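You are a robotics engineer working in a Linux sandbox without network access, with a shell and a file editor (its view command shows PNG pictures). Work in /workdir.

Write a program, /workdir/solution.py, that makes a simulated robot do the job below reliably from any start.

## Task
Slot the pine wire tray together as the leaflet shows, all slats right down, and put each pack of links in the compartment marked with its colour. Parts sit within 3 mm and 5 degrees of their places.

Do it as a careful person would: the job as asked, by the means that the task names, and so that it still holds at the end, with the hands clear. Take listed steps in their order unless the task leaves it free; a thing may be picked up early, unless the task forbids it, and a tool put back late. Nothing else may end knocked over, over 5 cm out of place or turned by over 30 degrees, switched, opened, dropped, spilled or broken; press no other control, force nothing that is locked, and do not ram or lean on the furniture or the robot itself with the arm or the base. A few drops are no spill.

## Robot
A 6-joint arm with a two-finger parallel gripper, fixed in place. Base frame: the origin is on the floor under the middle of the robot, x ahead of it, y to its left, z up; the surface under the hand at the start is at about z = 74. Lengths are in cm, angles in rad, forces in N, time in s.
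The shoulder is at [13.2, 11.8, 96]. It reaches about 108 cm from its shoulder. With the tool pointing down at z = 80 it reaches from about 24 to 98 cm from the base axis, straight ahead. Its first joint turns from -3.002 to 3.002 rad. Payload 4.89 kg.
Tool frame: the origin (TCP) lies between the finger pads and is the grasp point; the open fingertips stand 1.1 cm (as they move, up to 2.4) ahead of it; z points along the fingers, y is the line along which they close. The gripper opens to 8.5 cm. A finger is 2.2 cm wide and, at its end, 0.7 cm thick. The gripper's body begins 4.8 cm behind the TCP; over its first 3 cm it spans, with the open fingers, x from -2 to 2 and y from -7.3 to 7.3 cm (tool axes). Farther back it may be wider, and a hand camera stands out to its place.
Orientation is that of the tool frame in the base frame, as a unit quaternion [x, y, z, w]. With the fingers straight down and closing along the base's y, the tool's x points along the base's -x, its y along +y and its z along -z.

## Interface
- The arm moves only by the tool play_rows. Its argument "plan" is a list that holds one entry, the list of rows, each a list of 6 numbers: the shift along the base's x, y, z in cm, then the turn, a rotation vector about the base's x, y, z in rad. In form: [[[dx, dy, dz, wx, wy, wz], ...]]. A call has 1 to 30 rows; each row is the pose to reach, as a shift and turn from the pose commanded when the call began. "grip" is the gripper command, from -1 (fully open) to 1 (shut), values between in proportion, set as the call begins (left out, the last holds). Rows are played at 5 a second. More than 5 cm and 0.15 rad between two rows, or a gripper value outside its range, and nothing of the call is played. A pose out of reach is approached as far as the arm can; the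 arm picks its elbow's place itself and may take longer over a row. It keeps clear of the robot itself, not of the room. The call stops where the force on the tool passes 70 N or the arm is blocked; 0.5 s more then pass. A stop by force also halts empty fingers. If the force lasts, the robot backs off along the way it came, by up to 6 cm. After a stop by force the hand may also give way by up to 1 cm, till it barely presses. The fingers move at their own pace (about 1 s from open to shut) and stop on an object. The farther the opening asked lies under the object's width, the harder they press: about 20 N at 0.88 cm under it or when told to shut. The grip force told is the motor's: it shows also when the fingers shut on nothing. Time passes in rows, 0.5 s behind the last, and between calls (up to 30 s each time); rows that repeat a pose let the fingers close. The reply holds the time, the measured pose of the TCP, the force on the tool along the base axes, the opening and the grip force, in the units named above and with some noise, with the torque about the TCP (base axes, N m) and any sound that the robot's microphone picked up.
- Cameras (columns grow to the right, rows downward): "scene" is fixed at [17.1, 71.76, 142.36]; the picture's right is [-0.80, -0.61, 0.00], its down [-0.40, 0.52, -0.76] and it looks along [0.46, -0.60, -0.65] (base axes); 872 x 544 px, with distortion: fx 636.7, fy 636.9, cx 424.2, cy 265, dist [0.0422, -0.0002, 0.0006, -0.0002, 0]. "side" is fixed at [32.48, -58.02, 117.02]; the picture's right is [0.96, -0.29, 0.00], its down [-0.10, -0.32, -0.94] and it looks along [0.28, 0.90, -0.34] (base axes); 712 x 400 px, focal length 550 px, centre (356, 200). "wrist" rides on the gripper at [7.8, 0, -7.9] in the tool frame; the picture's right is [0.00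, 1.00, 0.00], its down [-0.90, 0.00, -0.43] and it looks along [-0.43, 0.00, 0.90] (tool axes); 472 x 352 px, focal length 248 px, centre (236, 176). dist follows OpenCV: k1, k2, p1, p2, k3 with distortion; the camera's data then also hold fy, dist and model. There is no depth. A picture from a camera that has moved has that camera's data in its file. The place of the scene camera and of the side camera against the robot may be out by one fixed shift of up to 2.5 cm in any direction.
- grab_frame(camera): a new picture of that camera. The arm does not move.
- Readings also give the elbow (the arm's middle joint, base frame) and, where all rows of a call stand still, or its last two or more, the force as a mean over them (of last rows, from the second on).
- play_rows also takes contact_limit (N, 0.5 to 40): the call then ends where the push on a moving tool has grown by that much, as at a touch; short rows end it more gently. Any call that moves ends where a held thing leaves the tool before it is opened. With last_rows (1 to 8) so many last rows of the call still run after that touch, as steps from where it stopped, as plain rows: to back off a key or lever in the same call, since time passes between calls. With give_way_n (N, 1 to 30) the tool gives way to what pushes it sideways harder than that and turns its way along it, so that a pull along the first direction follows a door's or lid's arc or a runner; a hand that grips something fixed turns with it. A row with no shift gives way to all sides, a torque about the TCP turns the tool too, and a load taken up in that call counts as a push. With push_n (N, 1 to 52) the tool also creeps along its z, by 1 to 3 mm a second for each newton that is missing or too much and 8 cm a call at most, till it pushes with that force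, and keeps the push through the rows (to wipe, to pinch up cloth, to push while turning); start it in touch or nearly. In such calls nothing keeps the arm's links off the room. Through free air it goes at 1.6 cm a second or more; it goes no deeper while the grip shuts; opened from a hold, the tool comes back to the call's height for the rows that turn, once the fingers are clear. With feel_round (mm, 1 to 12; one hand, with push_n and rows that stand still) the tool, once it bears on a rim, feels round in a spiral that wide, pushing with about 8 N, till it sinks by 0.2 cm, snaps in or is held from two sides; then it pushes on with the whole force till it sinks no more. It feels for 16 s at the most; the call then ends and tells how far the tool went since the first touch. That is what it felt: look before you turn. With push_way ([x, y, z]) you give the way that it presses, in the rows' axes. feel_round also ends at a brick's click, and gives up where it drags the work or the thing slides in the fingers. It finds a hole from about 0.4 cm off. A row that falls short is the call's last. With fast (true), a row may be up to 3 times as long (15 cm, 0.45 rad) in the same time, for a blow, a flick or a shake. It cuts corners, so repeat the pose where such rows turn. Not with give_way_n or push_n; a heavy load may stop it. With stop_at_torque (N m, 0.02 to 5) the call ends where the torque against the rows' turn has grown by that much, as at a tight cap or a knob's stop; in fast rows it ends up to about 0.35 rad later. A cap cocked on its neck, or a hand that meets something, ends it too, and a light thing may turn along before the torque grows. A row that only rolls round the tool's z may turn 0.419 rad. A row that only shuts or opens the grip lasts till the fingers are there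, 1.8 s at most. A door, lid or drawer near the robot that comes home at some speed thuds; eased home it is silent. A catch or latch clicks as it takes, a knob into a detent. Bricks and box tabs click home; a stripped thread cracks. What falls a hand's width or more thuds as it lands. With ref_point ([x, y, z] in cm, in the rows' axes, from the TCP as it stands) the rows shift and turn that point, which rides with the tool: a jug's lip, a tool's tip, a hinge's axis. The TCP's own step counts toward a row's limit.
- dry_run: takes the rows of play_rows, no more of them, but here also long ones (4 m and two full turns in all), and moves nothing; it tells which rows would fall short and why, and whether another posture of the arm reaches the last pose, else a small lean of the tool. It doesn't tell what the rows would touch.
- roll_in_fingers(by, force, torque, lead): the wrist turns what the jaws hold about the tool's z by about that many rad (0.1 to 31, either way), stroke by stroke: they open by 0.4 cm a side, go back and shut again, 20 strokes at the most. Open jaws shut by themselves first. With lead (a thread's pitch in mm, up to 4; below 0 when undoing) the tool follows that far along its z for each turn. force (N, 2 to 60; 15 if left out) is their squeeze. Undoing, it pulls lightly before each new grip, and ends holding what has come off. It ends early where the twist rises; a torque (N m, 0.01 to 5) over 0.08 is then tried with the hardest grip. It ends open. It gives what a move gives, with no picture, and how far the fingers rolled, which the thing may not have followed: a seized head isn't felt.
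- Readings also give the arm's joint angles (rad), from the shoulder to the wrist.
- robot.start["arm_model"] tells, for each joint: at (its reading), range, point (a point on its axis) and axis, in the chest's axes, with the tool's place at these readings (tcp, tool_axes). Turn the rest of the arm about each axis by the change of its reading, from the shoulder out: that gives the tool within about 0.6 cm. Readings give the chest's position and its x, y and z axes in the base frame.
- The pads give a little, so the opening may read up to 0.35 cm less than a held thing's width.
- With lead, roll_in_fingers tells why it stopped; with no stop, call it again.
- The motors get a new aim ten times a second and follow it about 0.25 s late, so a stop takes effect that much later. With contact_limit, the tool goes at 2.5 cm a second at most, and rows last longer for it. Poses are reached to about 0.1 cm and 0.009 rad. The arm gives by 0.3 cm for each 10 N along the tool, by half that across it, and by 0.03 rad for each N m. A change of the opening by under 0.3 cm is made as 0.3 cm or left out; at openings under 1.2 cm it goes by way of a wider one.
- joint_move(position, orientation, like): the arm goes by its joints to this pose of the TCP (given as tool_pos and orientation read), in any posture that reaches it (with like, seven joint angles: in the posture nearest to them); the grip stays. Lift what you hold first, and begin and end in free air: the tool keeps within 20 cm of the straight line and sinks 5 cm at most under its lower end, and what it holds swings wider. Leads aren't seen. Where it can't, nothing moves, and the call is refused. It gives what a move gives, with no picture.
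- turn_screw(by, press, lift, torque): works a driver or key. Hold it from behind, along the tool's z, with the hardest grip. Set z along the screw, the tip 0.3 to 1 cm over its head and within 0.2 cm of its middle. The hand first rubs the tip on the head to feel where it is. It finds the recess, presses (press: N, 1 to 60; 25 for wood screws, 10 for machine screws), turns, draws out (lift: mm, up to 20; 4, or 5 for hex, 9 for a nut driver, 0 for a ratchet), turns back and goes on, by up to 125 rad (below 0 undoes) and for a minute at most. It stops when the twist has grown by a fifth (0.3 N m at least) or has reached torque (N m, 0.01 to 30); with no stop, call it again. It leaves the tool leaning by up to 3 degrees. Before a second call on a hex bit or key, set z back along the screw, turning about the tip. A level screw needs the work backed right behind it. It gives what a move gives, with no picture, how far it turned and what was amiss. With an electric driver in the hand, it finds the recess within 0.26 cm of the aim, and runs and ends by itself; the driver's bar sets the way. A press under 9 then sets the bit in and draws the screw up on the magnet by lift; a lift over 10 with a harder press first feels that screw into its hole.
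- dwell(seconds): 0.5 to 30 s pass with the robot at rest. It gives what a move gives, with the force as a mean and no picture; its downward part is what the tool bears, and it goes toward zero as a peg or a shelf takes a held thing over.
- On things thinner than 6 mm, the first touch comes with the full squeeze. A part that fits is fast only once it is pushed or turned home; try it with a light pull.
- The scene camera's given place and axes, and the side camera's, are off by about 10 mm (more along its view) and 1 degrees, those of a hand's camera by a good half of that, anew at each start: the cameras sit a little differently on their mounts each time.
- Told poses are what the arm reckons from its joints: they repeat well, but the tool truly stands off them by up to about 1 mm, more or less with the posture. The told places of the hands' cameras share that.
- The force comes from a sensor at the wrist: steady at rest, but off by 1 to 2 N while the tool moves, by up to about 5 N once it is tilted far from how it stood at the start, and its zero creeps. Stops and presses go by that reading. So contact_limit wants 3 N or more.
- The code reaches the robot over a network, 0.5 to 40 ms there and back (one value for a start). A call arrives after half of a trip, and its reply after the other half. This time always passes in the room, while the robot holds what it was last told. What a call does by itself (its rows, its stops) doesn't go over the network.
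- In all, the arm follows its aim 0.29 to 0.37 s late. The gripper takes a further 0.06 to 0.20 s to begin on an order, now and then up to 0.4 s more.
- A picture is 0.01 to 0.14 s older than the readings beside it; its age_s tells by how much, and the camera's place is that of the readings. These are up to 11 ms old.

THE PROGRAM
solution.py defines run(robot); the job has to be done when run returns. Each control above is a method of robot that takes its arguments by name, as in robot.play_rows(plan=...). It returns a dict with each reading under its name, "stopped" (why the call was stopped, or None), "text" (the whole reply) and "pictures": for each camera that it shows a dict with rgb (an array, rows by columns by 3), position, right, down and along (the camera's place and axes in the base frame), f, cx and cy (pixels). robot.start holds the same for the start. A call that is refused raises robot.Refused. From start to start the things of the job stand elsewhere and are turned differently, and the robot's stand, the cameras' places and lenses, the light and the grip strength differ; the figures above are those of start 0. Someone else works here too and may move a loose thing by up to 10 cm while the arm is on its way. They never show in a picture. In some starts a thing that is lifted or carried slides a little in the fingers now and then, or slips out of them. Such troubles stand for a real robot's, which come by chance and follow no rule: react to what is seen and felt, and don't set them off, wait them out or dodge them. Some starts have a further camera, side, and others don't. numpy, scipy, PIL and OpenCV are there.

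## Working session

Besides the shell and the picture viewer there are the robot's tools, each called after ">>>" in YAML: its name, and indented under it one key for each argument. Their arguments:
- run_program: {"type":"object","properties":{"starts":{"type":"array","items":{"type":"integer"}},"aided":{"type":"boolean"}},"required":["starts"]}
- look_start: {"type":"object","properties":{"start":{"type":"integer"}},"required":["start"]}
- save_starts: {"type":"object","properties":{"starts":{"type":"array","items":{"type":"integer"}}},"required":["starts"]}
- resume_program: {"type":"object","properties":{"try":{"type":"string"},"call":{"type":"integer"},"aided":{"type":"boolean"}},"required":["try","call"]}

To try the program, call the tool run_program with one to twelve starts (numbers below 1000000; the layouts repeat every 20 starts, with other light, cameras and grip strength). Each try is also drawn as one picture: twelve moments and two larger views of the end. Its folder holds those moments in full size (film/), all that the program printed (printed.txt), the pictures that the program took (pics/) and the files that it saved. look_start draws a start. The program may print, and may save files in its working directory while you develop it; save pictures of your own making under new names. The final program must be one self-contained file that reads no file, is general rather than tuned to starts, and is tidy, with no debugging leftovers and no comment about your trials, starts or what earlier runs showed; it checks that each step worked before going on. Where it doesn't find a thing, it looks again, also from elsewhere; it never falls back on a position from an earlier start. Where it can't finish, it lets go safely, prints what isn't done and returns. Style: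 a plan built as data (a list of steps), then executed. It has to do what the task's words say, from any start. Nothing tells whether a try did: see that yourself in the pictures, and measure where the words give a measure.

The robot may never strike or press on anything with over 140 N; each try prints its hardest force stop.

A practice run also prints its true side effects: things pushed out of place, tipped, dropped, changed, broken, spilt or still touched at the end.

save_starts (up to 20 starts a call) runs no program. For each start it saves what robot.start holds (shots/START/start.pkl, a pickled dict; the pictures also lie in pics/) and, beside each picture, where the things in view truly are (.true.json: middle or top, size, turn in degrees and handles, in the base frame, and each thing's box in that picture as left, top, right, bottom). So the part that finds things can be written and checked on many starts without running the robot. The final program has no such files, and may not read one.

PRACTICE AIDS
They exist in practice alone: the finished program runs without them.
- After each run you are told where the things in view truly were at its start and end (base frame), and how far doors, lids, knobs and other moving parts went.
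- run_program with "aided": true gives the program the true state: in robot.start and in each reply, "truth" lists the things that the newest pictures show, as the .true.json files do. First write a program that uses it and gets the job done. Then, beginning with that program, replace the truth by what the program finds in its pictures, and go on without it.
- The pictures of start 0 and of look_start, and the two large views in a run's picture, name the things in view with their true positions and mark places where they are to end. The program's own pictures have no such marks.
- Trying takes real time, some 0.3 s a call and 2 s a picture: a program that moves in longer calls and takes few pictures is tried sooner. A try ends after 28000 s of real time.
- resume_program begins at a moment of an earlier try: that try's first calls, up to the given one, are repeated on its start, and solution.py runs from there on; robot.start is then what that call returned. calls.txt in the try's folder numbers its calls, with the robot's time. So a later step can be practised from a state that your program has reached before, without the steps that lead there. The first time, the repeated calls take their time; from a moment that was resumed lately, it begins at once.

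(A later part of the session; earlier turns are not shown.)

```bash
cd /workdir && cat src/g_job.py
```

```text
# ---------------------------------------------------------------------------------- the work

# hand: its pose on the thing as that lies; held: the thing's pose in the hand once it is shut;
# width: the thing's size between the pads; opening: that of the open fingers; rest: the thing's pose
# over a point of the board when it is put down there; risk: counts as strain.
Grasp = namedtuple('Grasp', 'size hand held width opening rest risk', defaults=[0])
# A grasp as chosen for a thing: how awkward it is, the hand's pose, and the seat as it is then turned.
Choice = namedtuple('Choice', 'strain grasp hand seat')
LEANS = np.array([0, -5, 5, -10, 10, -15, 15, -20, 20]) * DEG
TWISTS = np.array([0, -10, 10, -20, 20, -30, 30]) * DEG
EASY, TIGHT = 0.15, 0.6                 # the most strain of a good grasp, and of one still worth trying
GRIP_DEPTH = 3.35                       # how far the fingertips reach down a slat's faces
INSET = 0.75                            # from the board's edge to the middle of a slat laid out over it


def face_grasp(kind, along, opening, depth=GRIP_DEPTH, lean=0.0, twist=0.0):
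    """A grasp of a slat by its faces.  Closing the fingers turns the slat by twist."""
    pinch = pose(along, 0, kind.size[2] / 2 - 0.9)
    hand = pose(z=GRIP_DEPTH - depth, pitch=lean)
    return Grasp(kind.size, pinch @ pose(roll=twist) @ hand, inv(pinch @ hand), SLAT_THICKNESS, opening,
                 pose(z=kind.size[2] / 2), 0.4 * abs(twist))


def edge_grasp(kind, along, gap, depth, roll, twist):
    """A grasp by its long edges of a slat that lies on one of its faces."""
    width = kind.size[2] * np.cos(twist) + SLAT_THICKNESS * abs(np.sin(twist))
    hand = pose(along, roll=roll + twist) @ pose(z=tip_depth(width) - depth - kind.size[2] / 2 * abs(np.sin(twist)))
    return Grasp(kind.size, hand, inv(hand), width, width + gap, pose(z=SLAT_THICKNESS / 2, roll=-roll),
                 0.2 - 0.4 * depth + 0.4 * abs(twist))


def slotting_grasps(kind):
    """Grasps of a standing slat, the handiest first; leaning the hand adds reach."""
    return [face_grasp(kind, along, 1.8, lean=lean) for lean in LEANS for along in kind.grips]


def stray_grasps(kind):
    """Grasps of a slat that stands, leans or lies, all along it."""
    places = sorted(np.linspace(-1, 1, 9) * (kind.size[0] / 2 - 1.3), key=abs)
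    return ([face_grasp(kind, along, opening, depth, twist=twist)
             for twist, depth, opening, along in product(TWISTS, (GRIP_DEPTH, 1.8), (3.0, 2.0), places)]
            + [edge_grasp(kind, along, gap, depth, roll * DEG, twist)
               for twist, depth, gap, along, roll in product(TWISTS[:5], (0.25, 0), (1.4, 0.7), places, (-90, 90))])


def pack_grasp(hand, width, opening):
    return Grasp(PACK, hand, inv(hand), width, opening, pose(z=PACK_HEIGHT / 2))


def pack_side_grasps():
    return [pack_grasp(pose(along, pitch=lean) @ pose(z=2.05), PACK_WIDTH, opening)
            for lean in LEANS[:7] for along in (0, -0.8, 0.8) for opening in (3.6, 3.1)]


def pack_end_grasps():
    return [pack_grasp(pose(z=tip_depth(PACK_LENGTH) + tips, yaw=90 * DEG), PACK_LENGTH, opening)
            for tips in (-0.6, 0.1, 0.5) for opening in (7.0, 6.4)]


def pack_sweeps():
    """Ways to get one finger behind a pack's shoulder, so that closing draws the pack away from there."""
    return [pack_grasp(pose(along, 0.75 + 0.58 * depth, PACK_HEIGHT / 2 - depth, roll=roll * DEG)
                       @ pose(0, -opening / 2, tip_depth(opening)), 2.0, opening)
            for opening in (6.5, 4.1) for depth in (0.7, 0.4, 0.15) for roll in (0, 12) for along in (0, -2, 2)]


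def upended_grasps():
    """Grasps of a pack that stands on end; it is put down leaning, so that it lies down."""
    return [pack_grasp(pose(z=PACK_LENGTH / 2 + tip_depth(PACK_WIDTH) - depth, yaw=yaw), 2.5, opening)
            ._replace(size=UPENDED_PACK, rest=pose(z=PACK_LENGTH / 2, pitch=40 * DEG) @ pose(yaw=-yaw))
            for depth in (1.5, 0.6) for opening in (4.4, 3.6) for yaw in np.arange(0, 180, 30) * DEG]


class Handler:
    """Takes things up, carries them and puts them down."""

    def __init__(self, robot):
        self.arm = Arm(robot)
        self.bench = Bench(robot, self.arm)
        self.load = None                # the grasp of what the hand holds
        self.fumbles = []               # poses of the hand at which taking a thing has failed

    def strain(self, hand, opening, solids, wanted):
        """0 for a pose of the hand that is in easy reach and clear by wanted cm; else how bad it is."""
        if not self.arm.can_take(hand):
            return np.inf
        points = carried(hand, hand_points(opening))
        room = np.min([solid.distance(points) for solid in solids], 0)
        overreach = max(self.arm.stretch(raised(hand, 5)) - MOST_STRETCH, 0)
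        return max(wanted - room.min(), 0) + 0.1 * (room < -0.1).sum() + 20 * overreach

    def choose_grasp(self, where, grasps, seat=None):
        """The best way to take a thing, and then to put it on a seat in the tray, either way round."""
        solids = [solid for solid in self.bench.ground() + self.bench.things() if solid.pose is not where]
        tray, choices = self.bench.tray_solids(), []
        for rank, grasp in enumerate(grasps):
            for hand in (where @ grasp.hand, where @ HALF_TURN @ grasp.hand):
                taking = (self.strain(hand, grasp.opening, solids, 0.25) + grasp.risk + 0.05 * rank / len(grasps)
                          + 0.2 * sum(norm(hand - fumble) < 0.7 for fumble in self.fumbles))
                for goal in [None] if seat is None else [seat, seat @ HALF_TURN]:
                    end = hand if goal is None else self.bench.tray @ goal @ inv(grasp.held)
                    putting = 0 if goal is None else self.strain(raised(end, 1), grasp.opening, tray, 0.1)
                    turning = abs(coords(hand)[3]) + abs(coords(end)[3] - coords(hand)[3])
                    choices.append(Choice(taking + putting + 0.0005 * turning, grasp, hand, goal))
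        return min(choices, key=lambda choice: choice.strain)

    def approach(self, choice):
        if choice.strain > TIGHT:
            raise Setback('there is no room for the fingers')
        near = choice.hand @ pose(z=4.5)
        self.bench.travel(near, grip=grip_for(choice.grasp.opening))
        self.arm.move(near, pace=2.0, rest=2)

    def pick(self, choice, deeper=0.0):
        """Go in over a thing as far as there is room, close the fingers on it and lift it a little."""
        arm, grasp = self.arm, choice.grasp
        swing = tip_depth(grasp.width) - tip_depth(grasp.opening)
        self.fumbles.append(choice.hand)
        arm.move(choice.hand @ pose(z=0.7), pace=1.0, contact_limit=6)
        depth = swing + deeper - arm.touch(choice.hand @ pose(z=-swing - deeper), 4)
        if swing > 0.15:
            arm.move(arm.aim @ pose(z=swing))
            depth -= swing
        self.close_on(grasp._replace(held=raised(grasp.held, depth)))
        self.fumbles.pop()
        arm.move(raised(arm.aim, 3), pace=1.0)

    def close_on(self, grasp):
        self.arm.grip(0)
        if not -0.45 < self.arm.opening - grasp.width < 0.25:
            self.release(grasp.opening)
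            raise Setback('the fingers did not close on it as they should')
        self.load = grasp._replace(opening=min(grasp.opening, grasp.width + 1.2))

    @property
    def holding(self):
        return self.load is not None and self.arm.opening > self.load.width / 2

    def check_hold(self):
        if not self.holding:
            raise Setback('it slipped out of the fingers')

    def carry_over(self, place):
        """Carry the load gently till it hangs over a place; the hand's pose that would put it there.

        It goes high enough to clear everything even if it slides down to the fingertips.
        """
        held, size = self.load.held, self.load.size
        hand = place @ inv(held)
        depths = np.array([at[2, 3] - carried(at @ held, corners(size))[:, 2] for at in (self.arm.aim, hand)])
        self.bench.travel(hand, max(depths.max(), tip_depth(0) + np.ptp(depths[1]) - 1.2), pace=0.8)
        self.check_hold()
        return hand

    def release(self, opening):
        """Open the fingers and draw them up off what they held."""
        self.arm.grip(opening)
        self.load = None
        self.arm.move(self.arm.aim @ pose(z=4.5), pace=1.5)

    def sweep(self, choice):
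        """Go down beside a thing by touch and close the fingers, only to shift it."""
        self.approach(choice)
        self.arm.move(raised(choice.hand, 1.2), pace=1.0, contact_limit=6)
        self.arm.lower(1.2, 3, pace=0.15)
        self.arm.grip(choice.grasp.width)
        self.release(3.4)

    def free_place(self):
        """The nearest patch of the board with room for the load and the hand."""
        grasp, board, things = self.load, self.bench.board, self.bench.things()
        body = np.concatenate([solid_points(grasp.size, 1), carried(inv(grasp.held), hand_points(grasp.opening)[::7])])
        places = []
        for x, y, yaw in product(spread(-12, 12, 2), spread(-33, 33, 1), np.arange(4) * 90 * DEG):
            place = board @ pose(x, y, yaw=yaw) @ grasp.rest
            hand = place @ inv(grasp.held)
            on_board = box(board, (*BOARD[:2], 20)).distance(carried(place, corners(grasp.size))).max() < -1
            if on_board and self.arm.can_take(hand) and self.arm.stretch(raised(hand, 5)) < MOST_STRETCH:
                room = min(clearance(carried(place, body), things), clearance(place[:3, 3], things) - grasp.size[1] / 2 - 1.2)
                places.append((min(room, 2.5) - 0.01 * norm((hand - self.arm.aim)[:2, 3]), place))
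        return max(places, key=lambda option: option[0])[1]

    def set_down(self, place=None):
        """Put the load down by touch, on a free patch unless a place is given; the place."""
        place = self.free_place() if place is None else place
        hand = self.carry_over(place)
        self.arm.move(raised(hand, 2.5), pace=1.5, contact_limit=6)
        self.arm.lower(3.5, 6)
        self.release(self.load.opening)
        return place

    def set_down_here(self):
        self.arm.lower(self.arm.aim[2, 3] - self.bench.board[2, 3], 5, pace=0.5)
        self.release(self.load.opening)

    def recover(self):
        """Get back to an empty hand above everything."""
        for let_go in (self.set_down, self.set_down_here):
            if self.holding:
                with suppress(Setback):
                    let_go()
        self.load = None
        with suppress(Setback):
            self.bench.rise()


class Job(Handler):
    """The steps of the plan.  Each one checks its result and raises Setback if it is not right."""

    def __init__(self, robot):
        super().__init__(robot)
        self.slotting = None            # the hand's pose on the tray for a slat that is on its way in

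    def feel_height(self, depth, force):
        """Lower the shut fingers till they push with a force, and lift them again; the tips' height."""
        start = self.arm.aim
        self.arm.lower(depth, force)
        height = carried(self.arm.hand, hand_points(0))[:, 2].min()
        self.arm.move(start)
        return height

    def find_kit(self):
        bench = self.bench
        bench.find_plate()
        over = pose(*bench.tray[:3, 3]) @ pose(-3.8, 0, tip_depth(0) + 3)
        bench.travel(over, grip=grip_for(0))
        self.arm.move(over, contact_limit=6)
        height = self.feel_height(5, 4)
        if height < bench.tray[2, 3] - 1.8:
            raise Setback('the floor plate was not felt where it was seen')
        bench.tray = at_height(bench.tray, height)
        bench.calibrate_camera()
        bench.survey()

    def scoop_hands(self, kind, edge):
        """The hand's poses that raise a slat which lies with its top edge out over an edge of the board.

        The edge's frame has y pointing outward.  The slat rests on the outer finger and turns about
        its bottom edge; from half way up the hand turns with it and slips down over it.
        """
        height, tilts = kind.size[2], np.linspace(0, 83, 22)
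        rolls = np.interp(tilts, (45, 83), (-45, 0)) * DEG
        depths = np.interp(tilts, (0, 20, 60, 83), (0.55, 0.9, 1.3, GRIP_DEPTH))
        return [edge @ pose(0, height * (np.cos(tilt) - 0.5) - INSET, height * np.sin(tilt), roll=roll)
                @ pose(0, -1.1, tip_depth(2.2) - depth) for tilt, roll, depth in zip(tilts * DEG, rolls, depths)]

    def lay_over_edge(self, kind):
        """Lay a slat held by its edges so that its top edge juts out from the board; that edge's frame."""
        bench, grasp = self.bench, self.load
        edges = ([pose(-BOARD[0] / 2, y, yaw=90 * DEG) for y in spread(-30, 30, 2)]
                 + [pose(x, BOARD[1] / 2) for x in spread(-12, 2, 2)])
        flat = pose(0, -INSET, SLAT_THICKNESS / 2, roll=-90 * DEG)
        flat = flat if grasp.held[2, 1] < 0 else flat @ HALF_TURN
        body, things = solid_points(kind.size, 0.5), bench.things()

        def awkward(edge):
            hands = self.scoop_hands(kind, edge)
            return (max(1 - clearance(carried(edge @ flat, body), things), 0)
                    + self.strain(edge @ flat @ inv(grasp.held), grasp.opening, things, 0.5)
                    + sum(self.strain(hand, 2.2, things, 0.5) for hand in (hands[0], hands[-1]))
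                    + 0.1 * abs(self.arm.stretch(hands[0]) - 0.6))

        for edge in sorted((bench.board @ edge for edge in edges), key=awkward):
            outside = edge @ pose(0, 3) @ inv(edge) @ self.scoop_hands(kind, edge)[0]
            if self.arm.can_follow([raised(outside, 11), outside]):
                return edge, self.set_down(edge @ flat)
        raise Setback(f'no edge of the board is in reach to raise the {kind.name} at')

    def scoop(self, kind, edge):
        """Get a finger under the jutting top edge of a flat slat, tilt it up and leave it standing."""
        arm, hands = self.arm, self.scoop_hands(kind, edge)
        outside = edge @ pose(0, 2, 0.6) @ inv(edge) @ hands[0]
        self.bench.travel(outside, grip=grip_for(2.2))
        arm.move(outside, pace=1.0, contact_limit=6)
        arm.move(raised(outside, -0.6), pace=0.3, contact_limit=6)
        arm.move(hands[0], pace=0.3, contact_limit=6)
        arm.play(hands, contact_limit=12)
        self.close_on(face_grasp(kind, 0, 1.8))
        arm.move(raised(hands[-1], 1), pace=0.5)
        self.set_down_here()

    def shove(self, kind, where):
        """Push a slat that the fingers cannot get round some way along its length."""
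        bench, things = self.bench, self.bench.things()
        level, body = pose(*coords(where)[:4]), carried(where, solid_points(kind.size, 0.5))
        ways = []
        for turn, spin in product((0, np.pi), np.arange(4) * 90 * DEG):
            hands = [level @ pose(yaw=turn) @ pose(ahead - kind.size[0] / 2, 0, tip_depth(0) - 0.1, spin)
                     for ahead in (-2, 0.5, 3)]
            shift = (hands[-1] - hands[0])[:3, 3]
            ways.append((sum(self.strain(hand, 0, things, 0.2) for hand in hands) - min(clearance(body + shift, things), 0)
                         + 0.002 * norm((where - bench.board)[:3, 3] + shift), hands))
        strain, (behind, _, ahead) = min(ways, key=lambda way: way[0])
        if strain > 3 * TIGHT:
            raise Setback(f'there is no room to get at the {kind.name}')
        bench.travel(behind, grip=grip_for(0))
        self.arm.move(raised(behind, self.arm.touch(behind, 4, pace=0.4) + 0.1))
        self.arm.touch(at_height(ahead, self.arm.aim[2, 3]), 5, pace=0.4)
        self.arm.touch(at_height(behind, self.arm.aim[2, 3]), 5, pace=0.5)

    def stand_up(self, slat):
        """Bring a stray slat one step nearer to standing free on the board, and look at the result."""
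        bench, kind = self.bench, slat.kind
        where = bench.locate_stray(slat)
        choice = self.choose_grasp(where, stray_grasps(kind))
        if choice.strain > TIGHT:
            self.shove(kind, where)
        else:
            self.approach(choice)
            self.pick(choice, deeper=0.4)
            if choice.grasp.width == SLAT_THICKNESS:
                self.set_down()
            else:
                edge, place = self.lay_over_edge(kind)
                off = coords(inv(place) @ bench.locate_stray(Slat(kind, place)))
                if abs(off[2]) < 0.5 and abs(off[4:]).max() < 10 * DEG:
                    self.scoop(kind, edge @ pose(0, off[2]))
        bench.survey()

    def take_slat(self, kind, seat):
        """Pick a slat up; its seat as it is now turned.  Strays are stood up when in the way or needed."""
        bench, grasps = self.bench, slotting_grasps(kind)
        for _ in range(6):
            in_the_way = [slat for slat in bench.strays if bench.lies_across_tray(slat)]
            loose = sorted((slat for slat in bench.standing if slat.kind == kind),
                           key=lambda slat: norm((slat.pose - bench.tray)[:2, 3]))
            ready = next((slat for slat in loose if self.choose_grasp(slat.pose, grasps).strain < 2 * EASY), None)
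            if ready and not in_the_way:
                choice = self.choose_grasp(bench.locate_standing(ready), grasps, seat)
                self.approach(choice)
                self.pick(choice)
                return choice.seat
            unready = in_the_way + [slat for slat in bench.strays if slat.kind == kind] + bench.strays + loose
            if not unready:
                break
            self.stand_up(unready[0])
        raise Setback(f'no {kind.name} was found standing free')

    def over_seat(self, seat):
        """Look at the tray under the load; the hand's pose that puts the load on a seat."""
        self.check_hold()
        view = self.bench.snap()
        view.blockers.append(box(self.arm.hand @ self.load.held, self.load.size).grown(0.2))
        self.bench.track_tray([view])
        return self.bench.tray @ seat @ inv(self.load.held)

    def gauge_slat(self, kind, seat):
        """Touch the held slat down beside its slot, which tells how deep it hangs in the fingers."""
        beside = raised(self.over_seat(pose(-1, -1) @ seat), kind.travel)
        self.arm.move(raised(beside, 3), pace=1.5, contact_limit=6)
        slid = self.arm.lower(3.8, 6, pace=0.3) - beside[2, 3]
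        self.load = self.load._replace(held=inv(beside) @ raised(beside @ self.load.held, -slid))
        self.arm.move(raised(self.arm.aim, 0.5))
        if slid > kind.most_slide:
            raise Setback(f'the {kind.name} has slid in the fingers')

    def insert_slat(self, kind, seat):
        """Fetch a slat, feel it down into its slot and let go of it."""
        arm, bench = self.arm, self.bench
        turned_seat = self.take_slat(kind, seat)
        self.carry_over(bench.tray @ pose(-1, -1) @ turned_seat)
        self.gauge_slat(kind, turned_seat)
        home = self.over_seat(turned_seat)
        self.slotting = inv(bench.tray) @ home
        arm.move(raised(home, kind.travel + 0.4), pace=1.0, rest=2)
        height = arm.lower(kind.travel + 0.7, 8, pace=0.3)
        for radius in (0.12, 0.25, 0.38):
            if height > home[2, 3] + 0.25 and self.holding:
                height = arm.stir(radius, 8)
        self.check_hold()
        if height > home[2, 3] + 0.25:
            raise Setback(f'the {kind.name} did not go into its slot')
        self.release(1.6)

    def press_home(self):
        """Press with shut fingers where a slat was slotted in; whether it is there and right down."""
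        home, self.slotting = self.bench.tray @ self.slotting, None
        self.bench.travel(home, grip=grip_for(0))
        self.arm.touch(raised(home, 4.5), 4, pace=0.5)
        top = self.bench.tray[2, 3] + WALL_HEIGHT
        return any(-0.5 < self.feel_height(2.5, force) - top < 0.15 for force in (15, 30))

    def slot_slat(self, kind, seat):
        dropped_in = self.slotting is not None and self.press_home()
        if not dropped_in:
            self.insert_slat(kind, seat)
            if not self.press_home():
                raise Setback(f'the {kind.name} is not right down')
        self.bench.seated.append(Slat(kind, seat))
        if dropped_in:
            self.bench.survey()

    def pack_in_place(self, colour, seat):
        """Look straight into a compartment: whether its pack lies on its dot."""
        bench = self.bench
        view, = bench.look_at(bench.tray @ seat, 11, [(7, 0)])
        bench.track_tray([view])
        where, agreeing = fit_pack([view], colour, bench.tray @ seat, LYING, bench.tray_solids())
        if agreeing < 0.4:
            return False
        bench.packs[colour] = where
        off = coords(inv(bench.tray @ seat) @ where)
        return norm(off[:2]) < 0.24 and abs(off[3]) < 4 * DEG

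    def lay_down(self):
        """Take a pack that stands on end, if one still does, and lay it on the board."""
        if self.bench.upended:
            choice = self.choose_grasp(self.bench.upended.pop(), upended_grasps())
            self.approach(choice)
            self.pick(choice)
            self.set_down()
            self.bench.survey()

    def take_pack(self, colour, seat):
        """Pick a pack up; its seat as it is now turned.  None if it was only brought to a handier place."""
        bench = self.bench
        where = bench.locate_pack(colour)
        choice = self.choose_grasp(where, pack_side_grasps(), seat)
        if choice.strain > EASY and not bench.over_tray(where):
            choice = self.choose_grasp(where, pack_end_grasps() + pack_side_grasps())
        if choice.strain > TIGHT:
            self.sweep(self.choose_grasp(where, pack_sweeps()))
            bench.packs[colour] = where
            return None
        self.approach(choice)
        now, agreeing = fit_pack([bench.snap()], colour, where, LYING, bench.tray_solids())
        if agreeing < 0.15 or norm((now - where)[:3, 3]) > 0.4:
            raise Setback(f'the {colour} pack has moved')
        self.pick(choice)
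        lay_flat = where[2, 3] < bench.rest_height(where) + 0.1 and self.arm.opening > PACK_WIDTH - 0.15
        if choice.seat is None or not lay_flat:
            bench.packs[colour] = self.set_down()
            return None
        return choice.seat

    def stock_pack(self, seat):
        arm, bench, colour = self.arm, self.bench, self.bench.colour_at(seat)
        for _ in range(len(bench.upended)):
            self.lay_down()
        for _ in range(5):
            turned_seat = self.take_pack(colour, seat)
            if turned_seat is None:
                continue
            self.carry_over(bench.tray @ turned_seat)
            home = self.over_seat(turned_seat)
            arm.move(raised(home, WALL_HEIGHT + 0.8), pace=1.0)
            if arm.lower(WALL_HEIGHT + 1, 4, pace=0.4) > home[2, 3] + 1:
                raise Setback(f'the {colour} pack did not go into its compartment')
            self.release(3.05)
            bench.packs[colour] = bench.tray @ seat
            if self.pack_in_place(colour, seat):
                return
        raise Setback(f'the {colour} pack does not lie on its dot')

    def check_pack(self, seat):
        if not self.pack_in_place(self.bench.colour_at(seat), seat):
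            self.stock_pack(seat)

    def stand_clear(self):
        x, y, z = self.bench.tray[:3, 3]
        self.bench.travel(pose(x - 15, y, z + 24), grip=grip_for(FULLY_OPEN))


# ---------------------------------------------------------------------------------- the plan

# A step is essential if the later ones make no sense without it.
Step = namedtuple('Step', 'what action arguments essential')
ATTEMPTS = 8


def build_plan():
    """The leaflet's order: long slats, end slats, inner slats and packs; then a last look at each pack."""
    long_seats = {name: pose(x, 0, WALL_HEIGHT - LONG.size[2] / 2, 90 * DEG)
                  for name, x in (('far', 7.6), ('middle', 0.0), ('near', -7.6))}
    short_seats = {name: pose(0, y, WALL_HEIGHT - SHORT.size[2] / 2)
                   for name, y in (('left end', 11.4), ('right end', -11.4), ('left inner', 3.8), ('right inner', -3.8))}
    pack_seats = {f'{row} {column}': pose(x, y, PACK_HEIGHT / 2, 90 * DEG)
                  for row, x in (('far', 3.8), ('near', -3.8))
                  for column, y in (('left', 7.6), ('middle', 0.0), ('right', -7.6))}
    return [Step('find the kit', Job.find_kit, (), True),
            *(Step(f'slot in the {name} {kind.name}', Job.slot_slat, (kind, seat), True)
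              for kind, seats in ((LONG, long_seats), (SHORT, short_seats)) for name, seat in seats.items()),
            *(Step(f'put its pack in the {name} compartment', action, (seat,), False)
              for action in (Job.stock_pack, Job.check_pack) for name, seat in pack_seats.items()),
            Step('stand clear', Job.stand_clear, (), False)]


def carry_out(job, step):
    """Try a step till it works, looking the bench over after each setback; whether it did."""
    for attempt in range(ATTEMPTS):
        try:
            if attempt and job.bench.holders:
                job.bench.survey()
            step.action(job, *step.arguments)
            return True
        except Setback as setback:
            print(f'{step.what}: {setback}')
            job.recover()
    return False


def run(robot):
    job, plan = Job(robot), build_plan()
    done = {step.what: False for step in plan}
    for step in plan:
        done[step.what] = carry_out(job, step)
        if step.essential and not done[step.what]:
            break
    if all(done.values()):
        print('The tray is slotted together and stocked.')
    else:
        print('Not done:', '; '.join(what for what in done if not done[what]))
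```

```bash
cd /workdir && cat src/f_bench.py src/e_pack.py
```

```text
# ------------------------------------------------------------------------ the bench, as seen

Slat = namedtuple('Slat', 'kind pose')


class Bench:
    """What is known of where everything stands, and the looking that keeps it true."""

    def __init__(self, robot, arm):
        self.robot, self.arm = robot, arm
        self.mount, self.gains = np.eye(4), 1.0
        self.tray = pose(z=TABLE_HEIGHT + BOARD[2] + PLATE[2])
        self.board = None
        self.dots = {}
        self.holders = []               # the blocks that the slats came in, in the board's frame
        self.standing = []              # slats that stand upright on the board
        self.strays = []                # slats that have come to rest in any other way
        self.seated = []                # slats in the tray, in the tray's frame
        self.packs = {}
        self.upended = []               # packs that stand on end

    def ground(self):
        """The board and the table."""
        return [box(raised(self.board, -BOARD[2] / 2), BOARD), box(raised(self.board, -BOARD[2] - 5), (300, 300, 10))]

    def tray_solids(self):
        """The plate and then the seated slats."""
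        plate = box(raised(self.tray, -PLATE[2] / 2), PLATE)
        return [plate] + [box(self.tray @ seat, kind.size) for kind, seat in self.seated]

    def woodwork(self):
        return (self.tray_solids() + [box(self.board @ holder, HOLDER) for holder in self.holders]
                + [box(where, kind.size) for kind, where in self.standing + self.strays])

    def things(self):
        return (self.woodwork() + [pack_solid(where) for where in self.packs.values()]
                + [box(where, UPENDED_PACK) for where in self.upended])

    def missing(self, kind):
        return kind.count - sum(slat.kind == kind for slat in self.standing + self.strays + self.seated)

    def colour_at(self, seat):
        return min(self.dots, key=lambda colour: norm(self.dots[colour] - seat[:2, 3]))

    def over_tray(self, where):
        return self.tray_solids()[0].lies_under(where)

    def lies_across_tray(self, slat):
        return box(self.tray, (*PLATE[:2], 40)).distance(carried(slat.pose, solid_points(slat.kind.size, 1))).min() < 1

    def rise(self, hang=4.5):
        """Lift the hand till what hangs under its TCP clears everything; the height needed."""
        height = max(self.tray[2, 3] + WALL_HEIGHT, *(solid.top for solid in self.woodwork())) + hang + 1.5
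        if self.arm.aim[2, 3] < height - 0.1:
            self.arm.move(self.arm.within_reach(at_height(self.arm.aim, height)), pace=2.0)
        return height

    def travel(self, hand, hang=4.5, **how):
        """Take the hand over everything to a pose, or to a safe height above it."""
        height = max(hand[2, 3], self.rise(hang))
        self.arm.move(self.arm.within_reach(at_height(hand, height)), rest=2, **how)

    def snap(self):
        picture = self.robot.grab_frame(camera='wrist')['pictures']['wrist']
        return View(picture, self.mount, self.gains, hand_blockers(self.arm.hand, self.arm.opening))

    def look(self, hand):
        self.travel(hand, pace=4.0, grip=grip_for(FULLY_OPEN))
        return self.snap()

    def look_round(self, height, places):
        """Views with the hand at some places round the middle of the tray."""
        return [self.look(pose(*self.tray[:3, 3]) @ pose(*place, height)) for place in places]

    def look_at(self, where, height, places):
        """Views along a thing's length, with the hand over it and at places ahead and aside."""
        x, y, z, yaw = coords(where)[:4]
        rows = [[pose(x, y, z, yaw + turn) @ pose(*place, height) for place in places]
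                for turn in (-np.pi, 0, np.pi) if abs(yaw + turn) < 110 * DEG]
        hands = min(rows, key=lambda row: max(map(self.arm.stretch, row)))
        farthest = max(hands, key=self.arm.stretch)
        return [self.look(self.arm.within_reach(farthest) @ inv(farthest) @ hand) for hand in hands]

    def wide_views(self):
        """Views in which to seek the plate: the fixed cameras first, then from here and there."""
        for y in (None, 0, 30, -30, 55):
            if y is not None:
                yield self.look(pose(52, y, TABLE_HEIGHT + 38))
            for camera in self.robot.start['pictures']:
                if camera != 'wrist':
                    yield View(self.robot.grab_frame(camera=camera)['pictures'][camera])

    def find_plate(self):
        for view in self.wide_views():
            rough = spot_plate(view, (60, 0, self.tray[2, 3]), 70)
            if rough is not None:
                x, y, z = *rough[:2, 3], self.tray[2, 3]
                near = spot_plate(self.look(pose(x - 5, y, z + 24)), (x, y, z), 15)
                if near is not None:
                    self.tray = near
                    return
        raise Setback('the floor plate was not found')

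    def calibrate_camera(self):
        middle = self.tray[:3, 3]
        views = [self.look(pose(*middle, yaw * DEG) @ pose(ahead, 0, height))
                 for yaw, ahead, height in ((0, 2, 12), (-90, 1, 19), (90, 2, 12), (90, 1, 20), (0, -3, 24))]
        result = calibrate(views, self.tray)
        if result is None:
            raise Setback('the views of the floor plate do not agree')
        self.mount, self.tray = result
        views[-1].camera = views[-1].told @ self.mount
        self.gains = white_balance(views[-1], self.tray)
        self.dots = read_dots(views[-1], self.tray)

    def tray_edges(self):
        edges = [plate_edges()]
        for kind, seat in self.seated:
            top = slat_edges(kind)
            edges.append(np.stack([carried(seat, top[:, 0]), top[:, 1] @ seat[:3, :3].T], 1))
        return np.concatenate(edges)

    def track_tray(self, views):
        """Follow the tray, which lies loose on the board."""
        fits = [fit_edges(views, self.tray_edges(), self.tray, FLAT, reaches, self.things())
                for reaches in ((5, 2), (24, 12, 6, 3, 2))]
        where, agreeing = max(fits, key=lambda fit: fit[1])
        if agreeing < 0.35:
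            raise Setback('the tray is not where it was')
        self.tray = where

    def survey(self):
        """Look the whole board over and note the tray, every loose slat and every pack."""
        self.rise(hang=12)
        views = self.look_round(24, ((4, 4), (-3, -4), (-6, -24), (-18, -17), (-18, 0), (-18, 17), (-6, 24)))
        board = find_board(views, raised(self.tray, -PLATE[2]) if self.board is None else self.board)
        self.board = self.board if board is None else board
        if self.board is None:
            raise Setback('the board was not found')
        self.standing, self.strays, self.upended = [], [], []
        self.tray = seek_edges(views[:2], self.tray_edges(), self.tray)
        self.track_tray(views[:2])
        self.note_slats(views)
        self.note_packs(views)

    def note_slats(self, views):
        for kind in (LONG, SHORT):
            known = self.tray_solids() + [box(where, other.size).grown(0.8) for other, where in self.standing]
            found = find_standing_slats(views, kind, self.board[:3, 3], 42, known) if self.missing(kind) else []
            self.standing += [Slat(kind, where) for where in found[:self.missing(kind)]]
        self.holders = self.holders or [inv(self.board) @ where @ pose(along, 0, (HOLDER[2] - kind.size[2]) / 2)
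                                        for kind, where in self.standing for along in kind.holders]
        for kind in (LONG, SHORT):
            for _ in range(self.missing(kind)):
                where = self.find_stray(views, kind, box(raised(self.board, 5), (BOARD[0], BOARD[1] + 10, 12)))
                if where is not None:
                    self.strays.append(Slat(kind, where))

    def note_packs(self, views):
        measured = 0
        for colour in self.dots:
            sightings = [spot_pack(view, colour, raised(self.board, PACK_HEIGHT / 2)[:3, 3], 42) for view in views]
            ranked = np.argsort([-score for _, score in sightings])[:2]
            rough = sightings[ranked[0]][0]
            if rough is not None:
                measured += self.note_pack([views[k] for k in ranked], colour, rough, 8)
        if measured < len(self.dots) and len(self.seated) == LONG.count + SHORT.count:
            self.upended = list(islice(self.scan_for_upended(), 1))

    def scan_for_upended(self):
        """Pass low over the tray and what lies before it, and tell each pack seen standing on end."""
        for place in product((5, -1, 11, -7, -13, -19), (-15, -7.5, 0, 7.5, 15)):
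            view, = self.look_round(14, [place])
            for top in self.tray_solids()[:1] + self.ground():
                where = spot_upended_pack(view, at_height(self.arm.hand, top.top)[:3, 3])
                if where is not None and self.floor_height(where) == top.top:
                    yield where

    def find_stray(self, views, kind, region):
        dots = [dot for colour, dot in self.dots.items() if colour != 'white']
        evidence = [stray_pine(view, self.tray, dots, self.woodwork()) for view in views]
        return SlatSearch(kind, views, evidence, self.ground() + self.woodwork(), region).best()

    def strike_off(self, slat):
        self.standing = [other for other in self.standing if other is not slat]
        self.strays = [other for other in self.strays if other is not slat]

    def locate_stray(self, slat):
        """Take a slat off the lists; its pose, any way up, from a closer look all round it."""
        self.strike_off(slat)
        kind, rough = slat
        views = self.look_at(rough, 20, ((-5, -9), (6, -9), (0, 0), (6, 9), (-5, 9)))
        where = self.find_stray(views, kind, box(rough, kind.size).grown(3))
        if where is None:
            raise Setback(f'the {kind.name} is not where it was')
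        return where

    def locate_standing(self, slat):
        """Take a standing slat off the list; its exact pose, seen from straight in line with it."""
        self.strike_off(slat)
        kind, rough = slat
        over = raised(rough if rough[0, 0] > 0 else rough @ HALF_TURN, 11)
        in_line = [over @ pose(ahead) for ahead in (0, -2, -4, -6, 2, 4)]
        view = self.look(min(in_line, key=lambda hand: max(self.arm.stretch(hand), MOST_STRETCH)))
        where, agreeing = fit_edges([view], slat_edges(kind), rough, FLAT, solids=self.things())
        if agreeing < 0.45:
            raise Setback(f'the {kind.name} is not where it was')
        return where

    def measure_pack(self, views, colour, rough, radius):
        """The pose of a pack near a place, or None; on the top under it, unless it is clearly higher."""
        where = find_pack(views, colour, rough[:3, 3], radius, self.tray_solids())
        if where is not None and where[2, 3] < self.rest_height(where) + 0.18:
            where = at_height(where, self.rest_height(where))
            where, _ = fit_pack(views, colour, where, LYING, self.tray_solids())
        return where

    def floor_height(self, where):
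        """The height of the plate, the board or the table, whichever lies under a place."""
        return max(solid.top for solid in self.tray_solids()[:1] + self.ground() if solid.lies_under(where))

    def rest_height(self, where):
        """The height of the middle of a pack that lies flat at a place."""
        return self.floor_height(where) + PACK_HEIGHT / 2

    def note_pack(self, views, colour, rough, radius):
        """Note a pack's pose; whether the views gave it exactly."""
        exact = self.measure_pack(views, colour, rough, radius)
        self.packs[colour] = rough if exact is None else exact
        return exact is not None

    def locate_pack(self, colour):
        """Take a pack off the list; its exact pose.  Its neighbours are measured with it."""
        if colour not in self.packs:
            raise Setback(f'the {colour} pack was not found')
        rough = self.packs.pop(colour)
        aside = 2.5 if self.over_tray(rough) else 5
        views = self.look_at(rough, 12, ((6, -aside), (6, aside)))
        where = self.measure_pack(views, colour, rough, 12)
        if where is None or norm((where - rough)[:2, 3]) > 3.5:
            raise Setback(f'the {colour} pack is not where it was')
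        for other, near in self.packs.items():
            if norm((near - where)[:2, 3]) < 10 and not self.over_tray(near):
                self.note_pack(views, other, near, 12)
        return where


# ---------------------------------------------------------------------------- finding packs

# Hue and its tolerance in degrees, and least saturation.  'band' is a pack's paper and its copper.
HUES = {'band': (20, 11.5, 0.21), 'red': (-8, 16, 0.45), 'yellow': (53, 10, 0.58),
        'green': (155, 25, 0.34), 'blue': (205, 20, 0.42)}
BAND_HALF, SLEEVE_HALF = 0.7, 2.55      # along a pack: band, then coloured sleeves, then copper
LYING = (1, 1, 0, 0.3, 0, 0)            # slack of a pack that lies on a known top


def soft(value, width):
    return np.clip(0.5 + value / width, 0, 1)


def tint(view, colour):
    """How surely each pixel has a colour.  Black and white are judged against nearby bands."""
    hue, saturation, value = view.hsv
    if colour in HUES:
        middle, tolerance, least = HUES[colour]
        sure = (soft(tolerance - abs((hue - middle + 180) % 360 - 180), 6)
                * soft(saturation - least, 0.1) * soft(value * saturation - 13, 10))
    else:
        band = cv2.erode(tint(view, 'band'), np.ones((5, 5))) + 1e-4
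        lightness = value * cv2.blur(band, (121, 121)) / cv2.blur(band * value + 1e-4, (121, 121))
        sure = (soft(0.38 - lightness, 0.16) if colour == 'black' else
                soft(lightness - 1.0, 0.3) * soft(0.15 - saturation, 0.08))
    if colour == 'band':
        return sure
    return cv2.morphologyEx(sure, cv2.MORPH_CLOSE, np.ones((5, 5)))     # over glints and gaps


def spot_pack(view, colour, middle, radius):
    """The rough pose of a pack, taken to lie level with a point and near it, or None; and its score."""
    per_cm = 4
    grid = level_grid(np.add(middle, (0, 0, 0.9)), radius + 3, per_cm)
    seen = view.sees(grid)
    band, sleeve = (cv2.GaussianBlur(view.read(tint(view, name), grid) * seen, (0, 0), 1) for name in ('band', colour))
    copper = np.minimum(4 * cv2.dilate(band, np.ones((3, 3))), 1)
    parts = [(band, 0), (sleeve, -1.5), (sleeve, 1.5)] + (colour == 'black') * [(copper, -2.75), (copper, 2.75)]
    best, found = 0.35, None
    for yaw in np.arange(-90, 90, 10) * DEG:
        turn = pose(yaw=yaw)[:2, :2]
        shares = [np.mean([shifted(plan, turn @ (x, y), per_cm) for y in (-0.8, 0, 0.8)], 0) for plan, x in parts]
        scores = 0.8 * np.min(shares, 0) + 0.2 * np.mean(shares, 0)
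        if scores.max() > best:
            best, found = scores.max(), raised(pose(*grid.reshape(-1, 3)[scores.argmax()], yaw), -0.9)
    return found, best


def pack_face(view, where, blur, solids):
    """Points over a pack and just round it as a view sees it, and their due band and sleeve tints."""
    towards = unit(carried(inv(where), view.camera[:3, 3])[1:])
    across = np.array([towards[1], -towards[0]])
    corners = PACK_WIDTH / 2 * np.array([(np.cos(a), np.sin(a)) for a in np.arange(6) * 60 * DEG])
    edge = corners[np.argmax(corners @ across)]
    front = corners[corners @ (-edge[1], edge[0]) > -0.01]
    front = front[np.argsort(front @ across)]
    x, side = (a.ravel() for a in np.meshgrid(spread(-2.8, 2.8, 0.15), spread(-1.7, 1.7, 0.15)))
    height = np.interp(side, front @ across, front @ towards)
    points = np.c_[x, np.outer(side, across) + np.outer(height, towards)]
    inside = soft(edge @ across - abs(side), 3 * blur)
    sleeved = soft(SLEEVE_HALF - abs(x), 3 * blur) - soft(BAND_HALF - abs(x), 3 * blur)
    seen = view.sees(carried(where, points), solids)
    return points[seen], ((inside * (1 - sleeved))[seen], (inside * sleeved)[seen])


def fit_pack(views, colour, where, slack, solids=()):
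    """Fit a pack to the pictures: its pose, and how well its least agreeing part agrees (0 to 1)."""
    tints = [(tint(view, 'band'), tint(view, colour)) for view in views]
    for blur in (0.3, 0.12):
        parts = []
        for view, images in zip(views, tints):
            pixels = blur * view.focal[0] / norm((where - view.camera)[:3, 3])
            points, dues = pack_face(view, where, blur, solids)
            parts += [(view, cv2.GaussianBlur(image, (0, 0), pixels), weight, points, due)
                      for image, weight, due in zip(images, (1, 0.5), dues)]
        where = adjust(where, slack, lambda at: np.concatenate(
            [weight * (view.read(image, carried(at, points)) - due) for view, image, weight, points, due in parts]), 0.4)
    return where, min(view.read(image, carried(where, points[due > 0.9])).sum() / max((due > 0.9).sum(), 25)
                      for view, image, _, points, due in parts)


def find_pack(views, colour, middle, radius, solids):
    """The pose of a pack that two views both show near a point, or None."""
    rough = [spot_pack(view, colour, middle, radius)[0] for view in views]
    if any(guess is None for guess in rough):
        return None
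    eyes = np.array([view.camera[:3, 3] for view in views])
    rays = unit(np.array(rough)[:, :3, 3] - eyes)
    ranges = np.linalg.lstsq(np.c_[rays[0], -rays[1]], eyes[1] - eyes[0], rcond=None)[0]
    where = pose(*(eyes + ranges[:, None] * rays).mean(0), coords(rough[-1])[3])
    where, agreeing = fit_pack(views, colour, where, (1, 1, 1, 0.3, 0, 0), solids)
    return where if agreeing > 0.45 else None


def spot_upended_pack(view, floor):
    """The middle of a pack that stands on end near a point, known by the lattice of its links' ends, or None."""
    per_cm = 12
    grid = level_grid(np.add(floor, (0, 0, PACK_LENGTH)), 12, per_cm)
    plan = np.log(view.read(view.rgb[..., 0], grid) + 30)
    grain = np.tanh(25 * (plan - gaussian_filter(plan, 1.3))) * view.sees(grid)
    waves = [np.exp(2j * np.pi * grid @ (np.cos(a), np.sin(a), 0) / LINK_ROWS) for a in np.arange(0, 180, 10) * DEG]
    strengths = np.array([abs(gaussian_filter(grain * wave, per_cm / 2)) for wave in waves])
    scores = strengths.reshape(3, -1, *plan.shape).min(0).max(0)
    return raised(pose(*grid.reshape(-1, 3)[scores.argmax()]), -PACK_LENGTH / 2) if scores.max() > 0.12 else None
```

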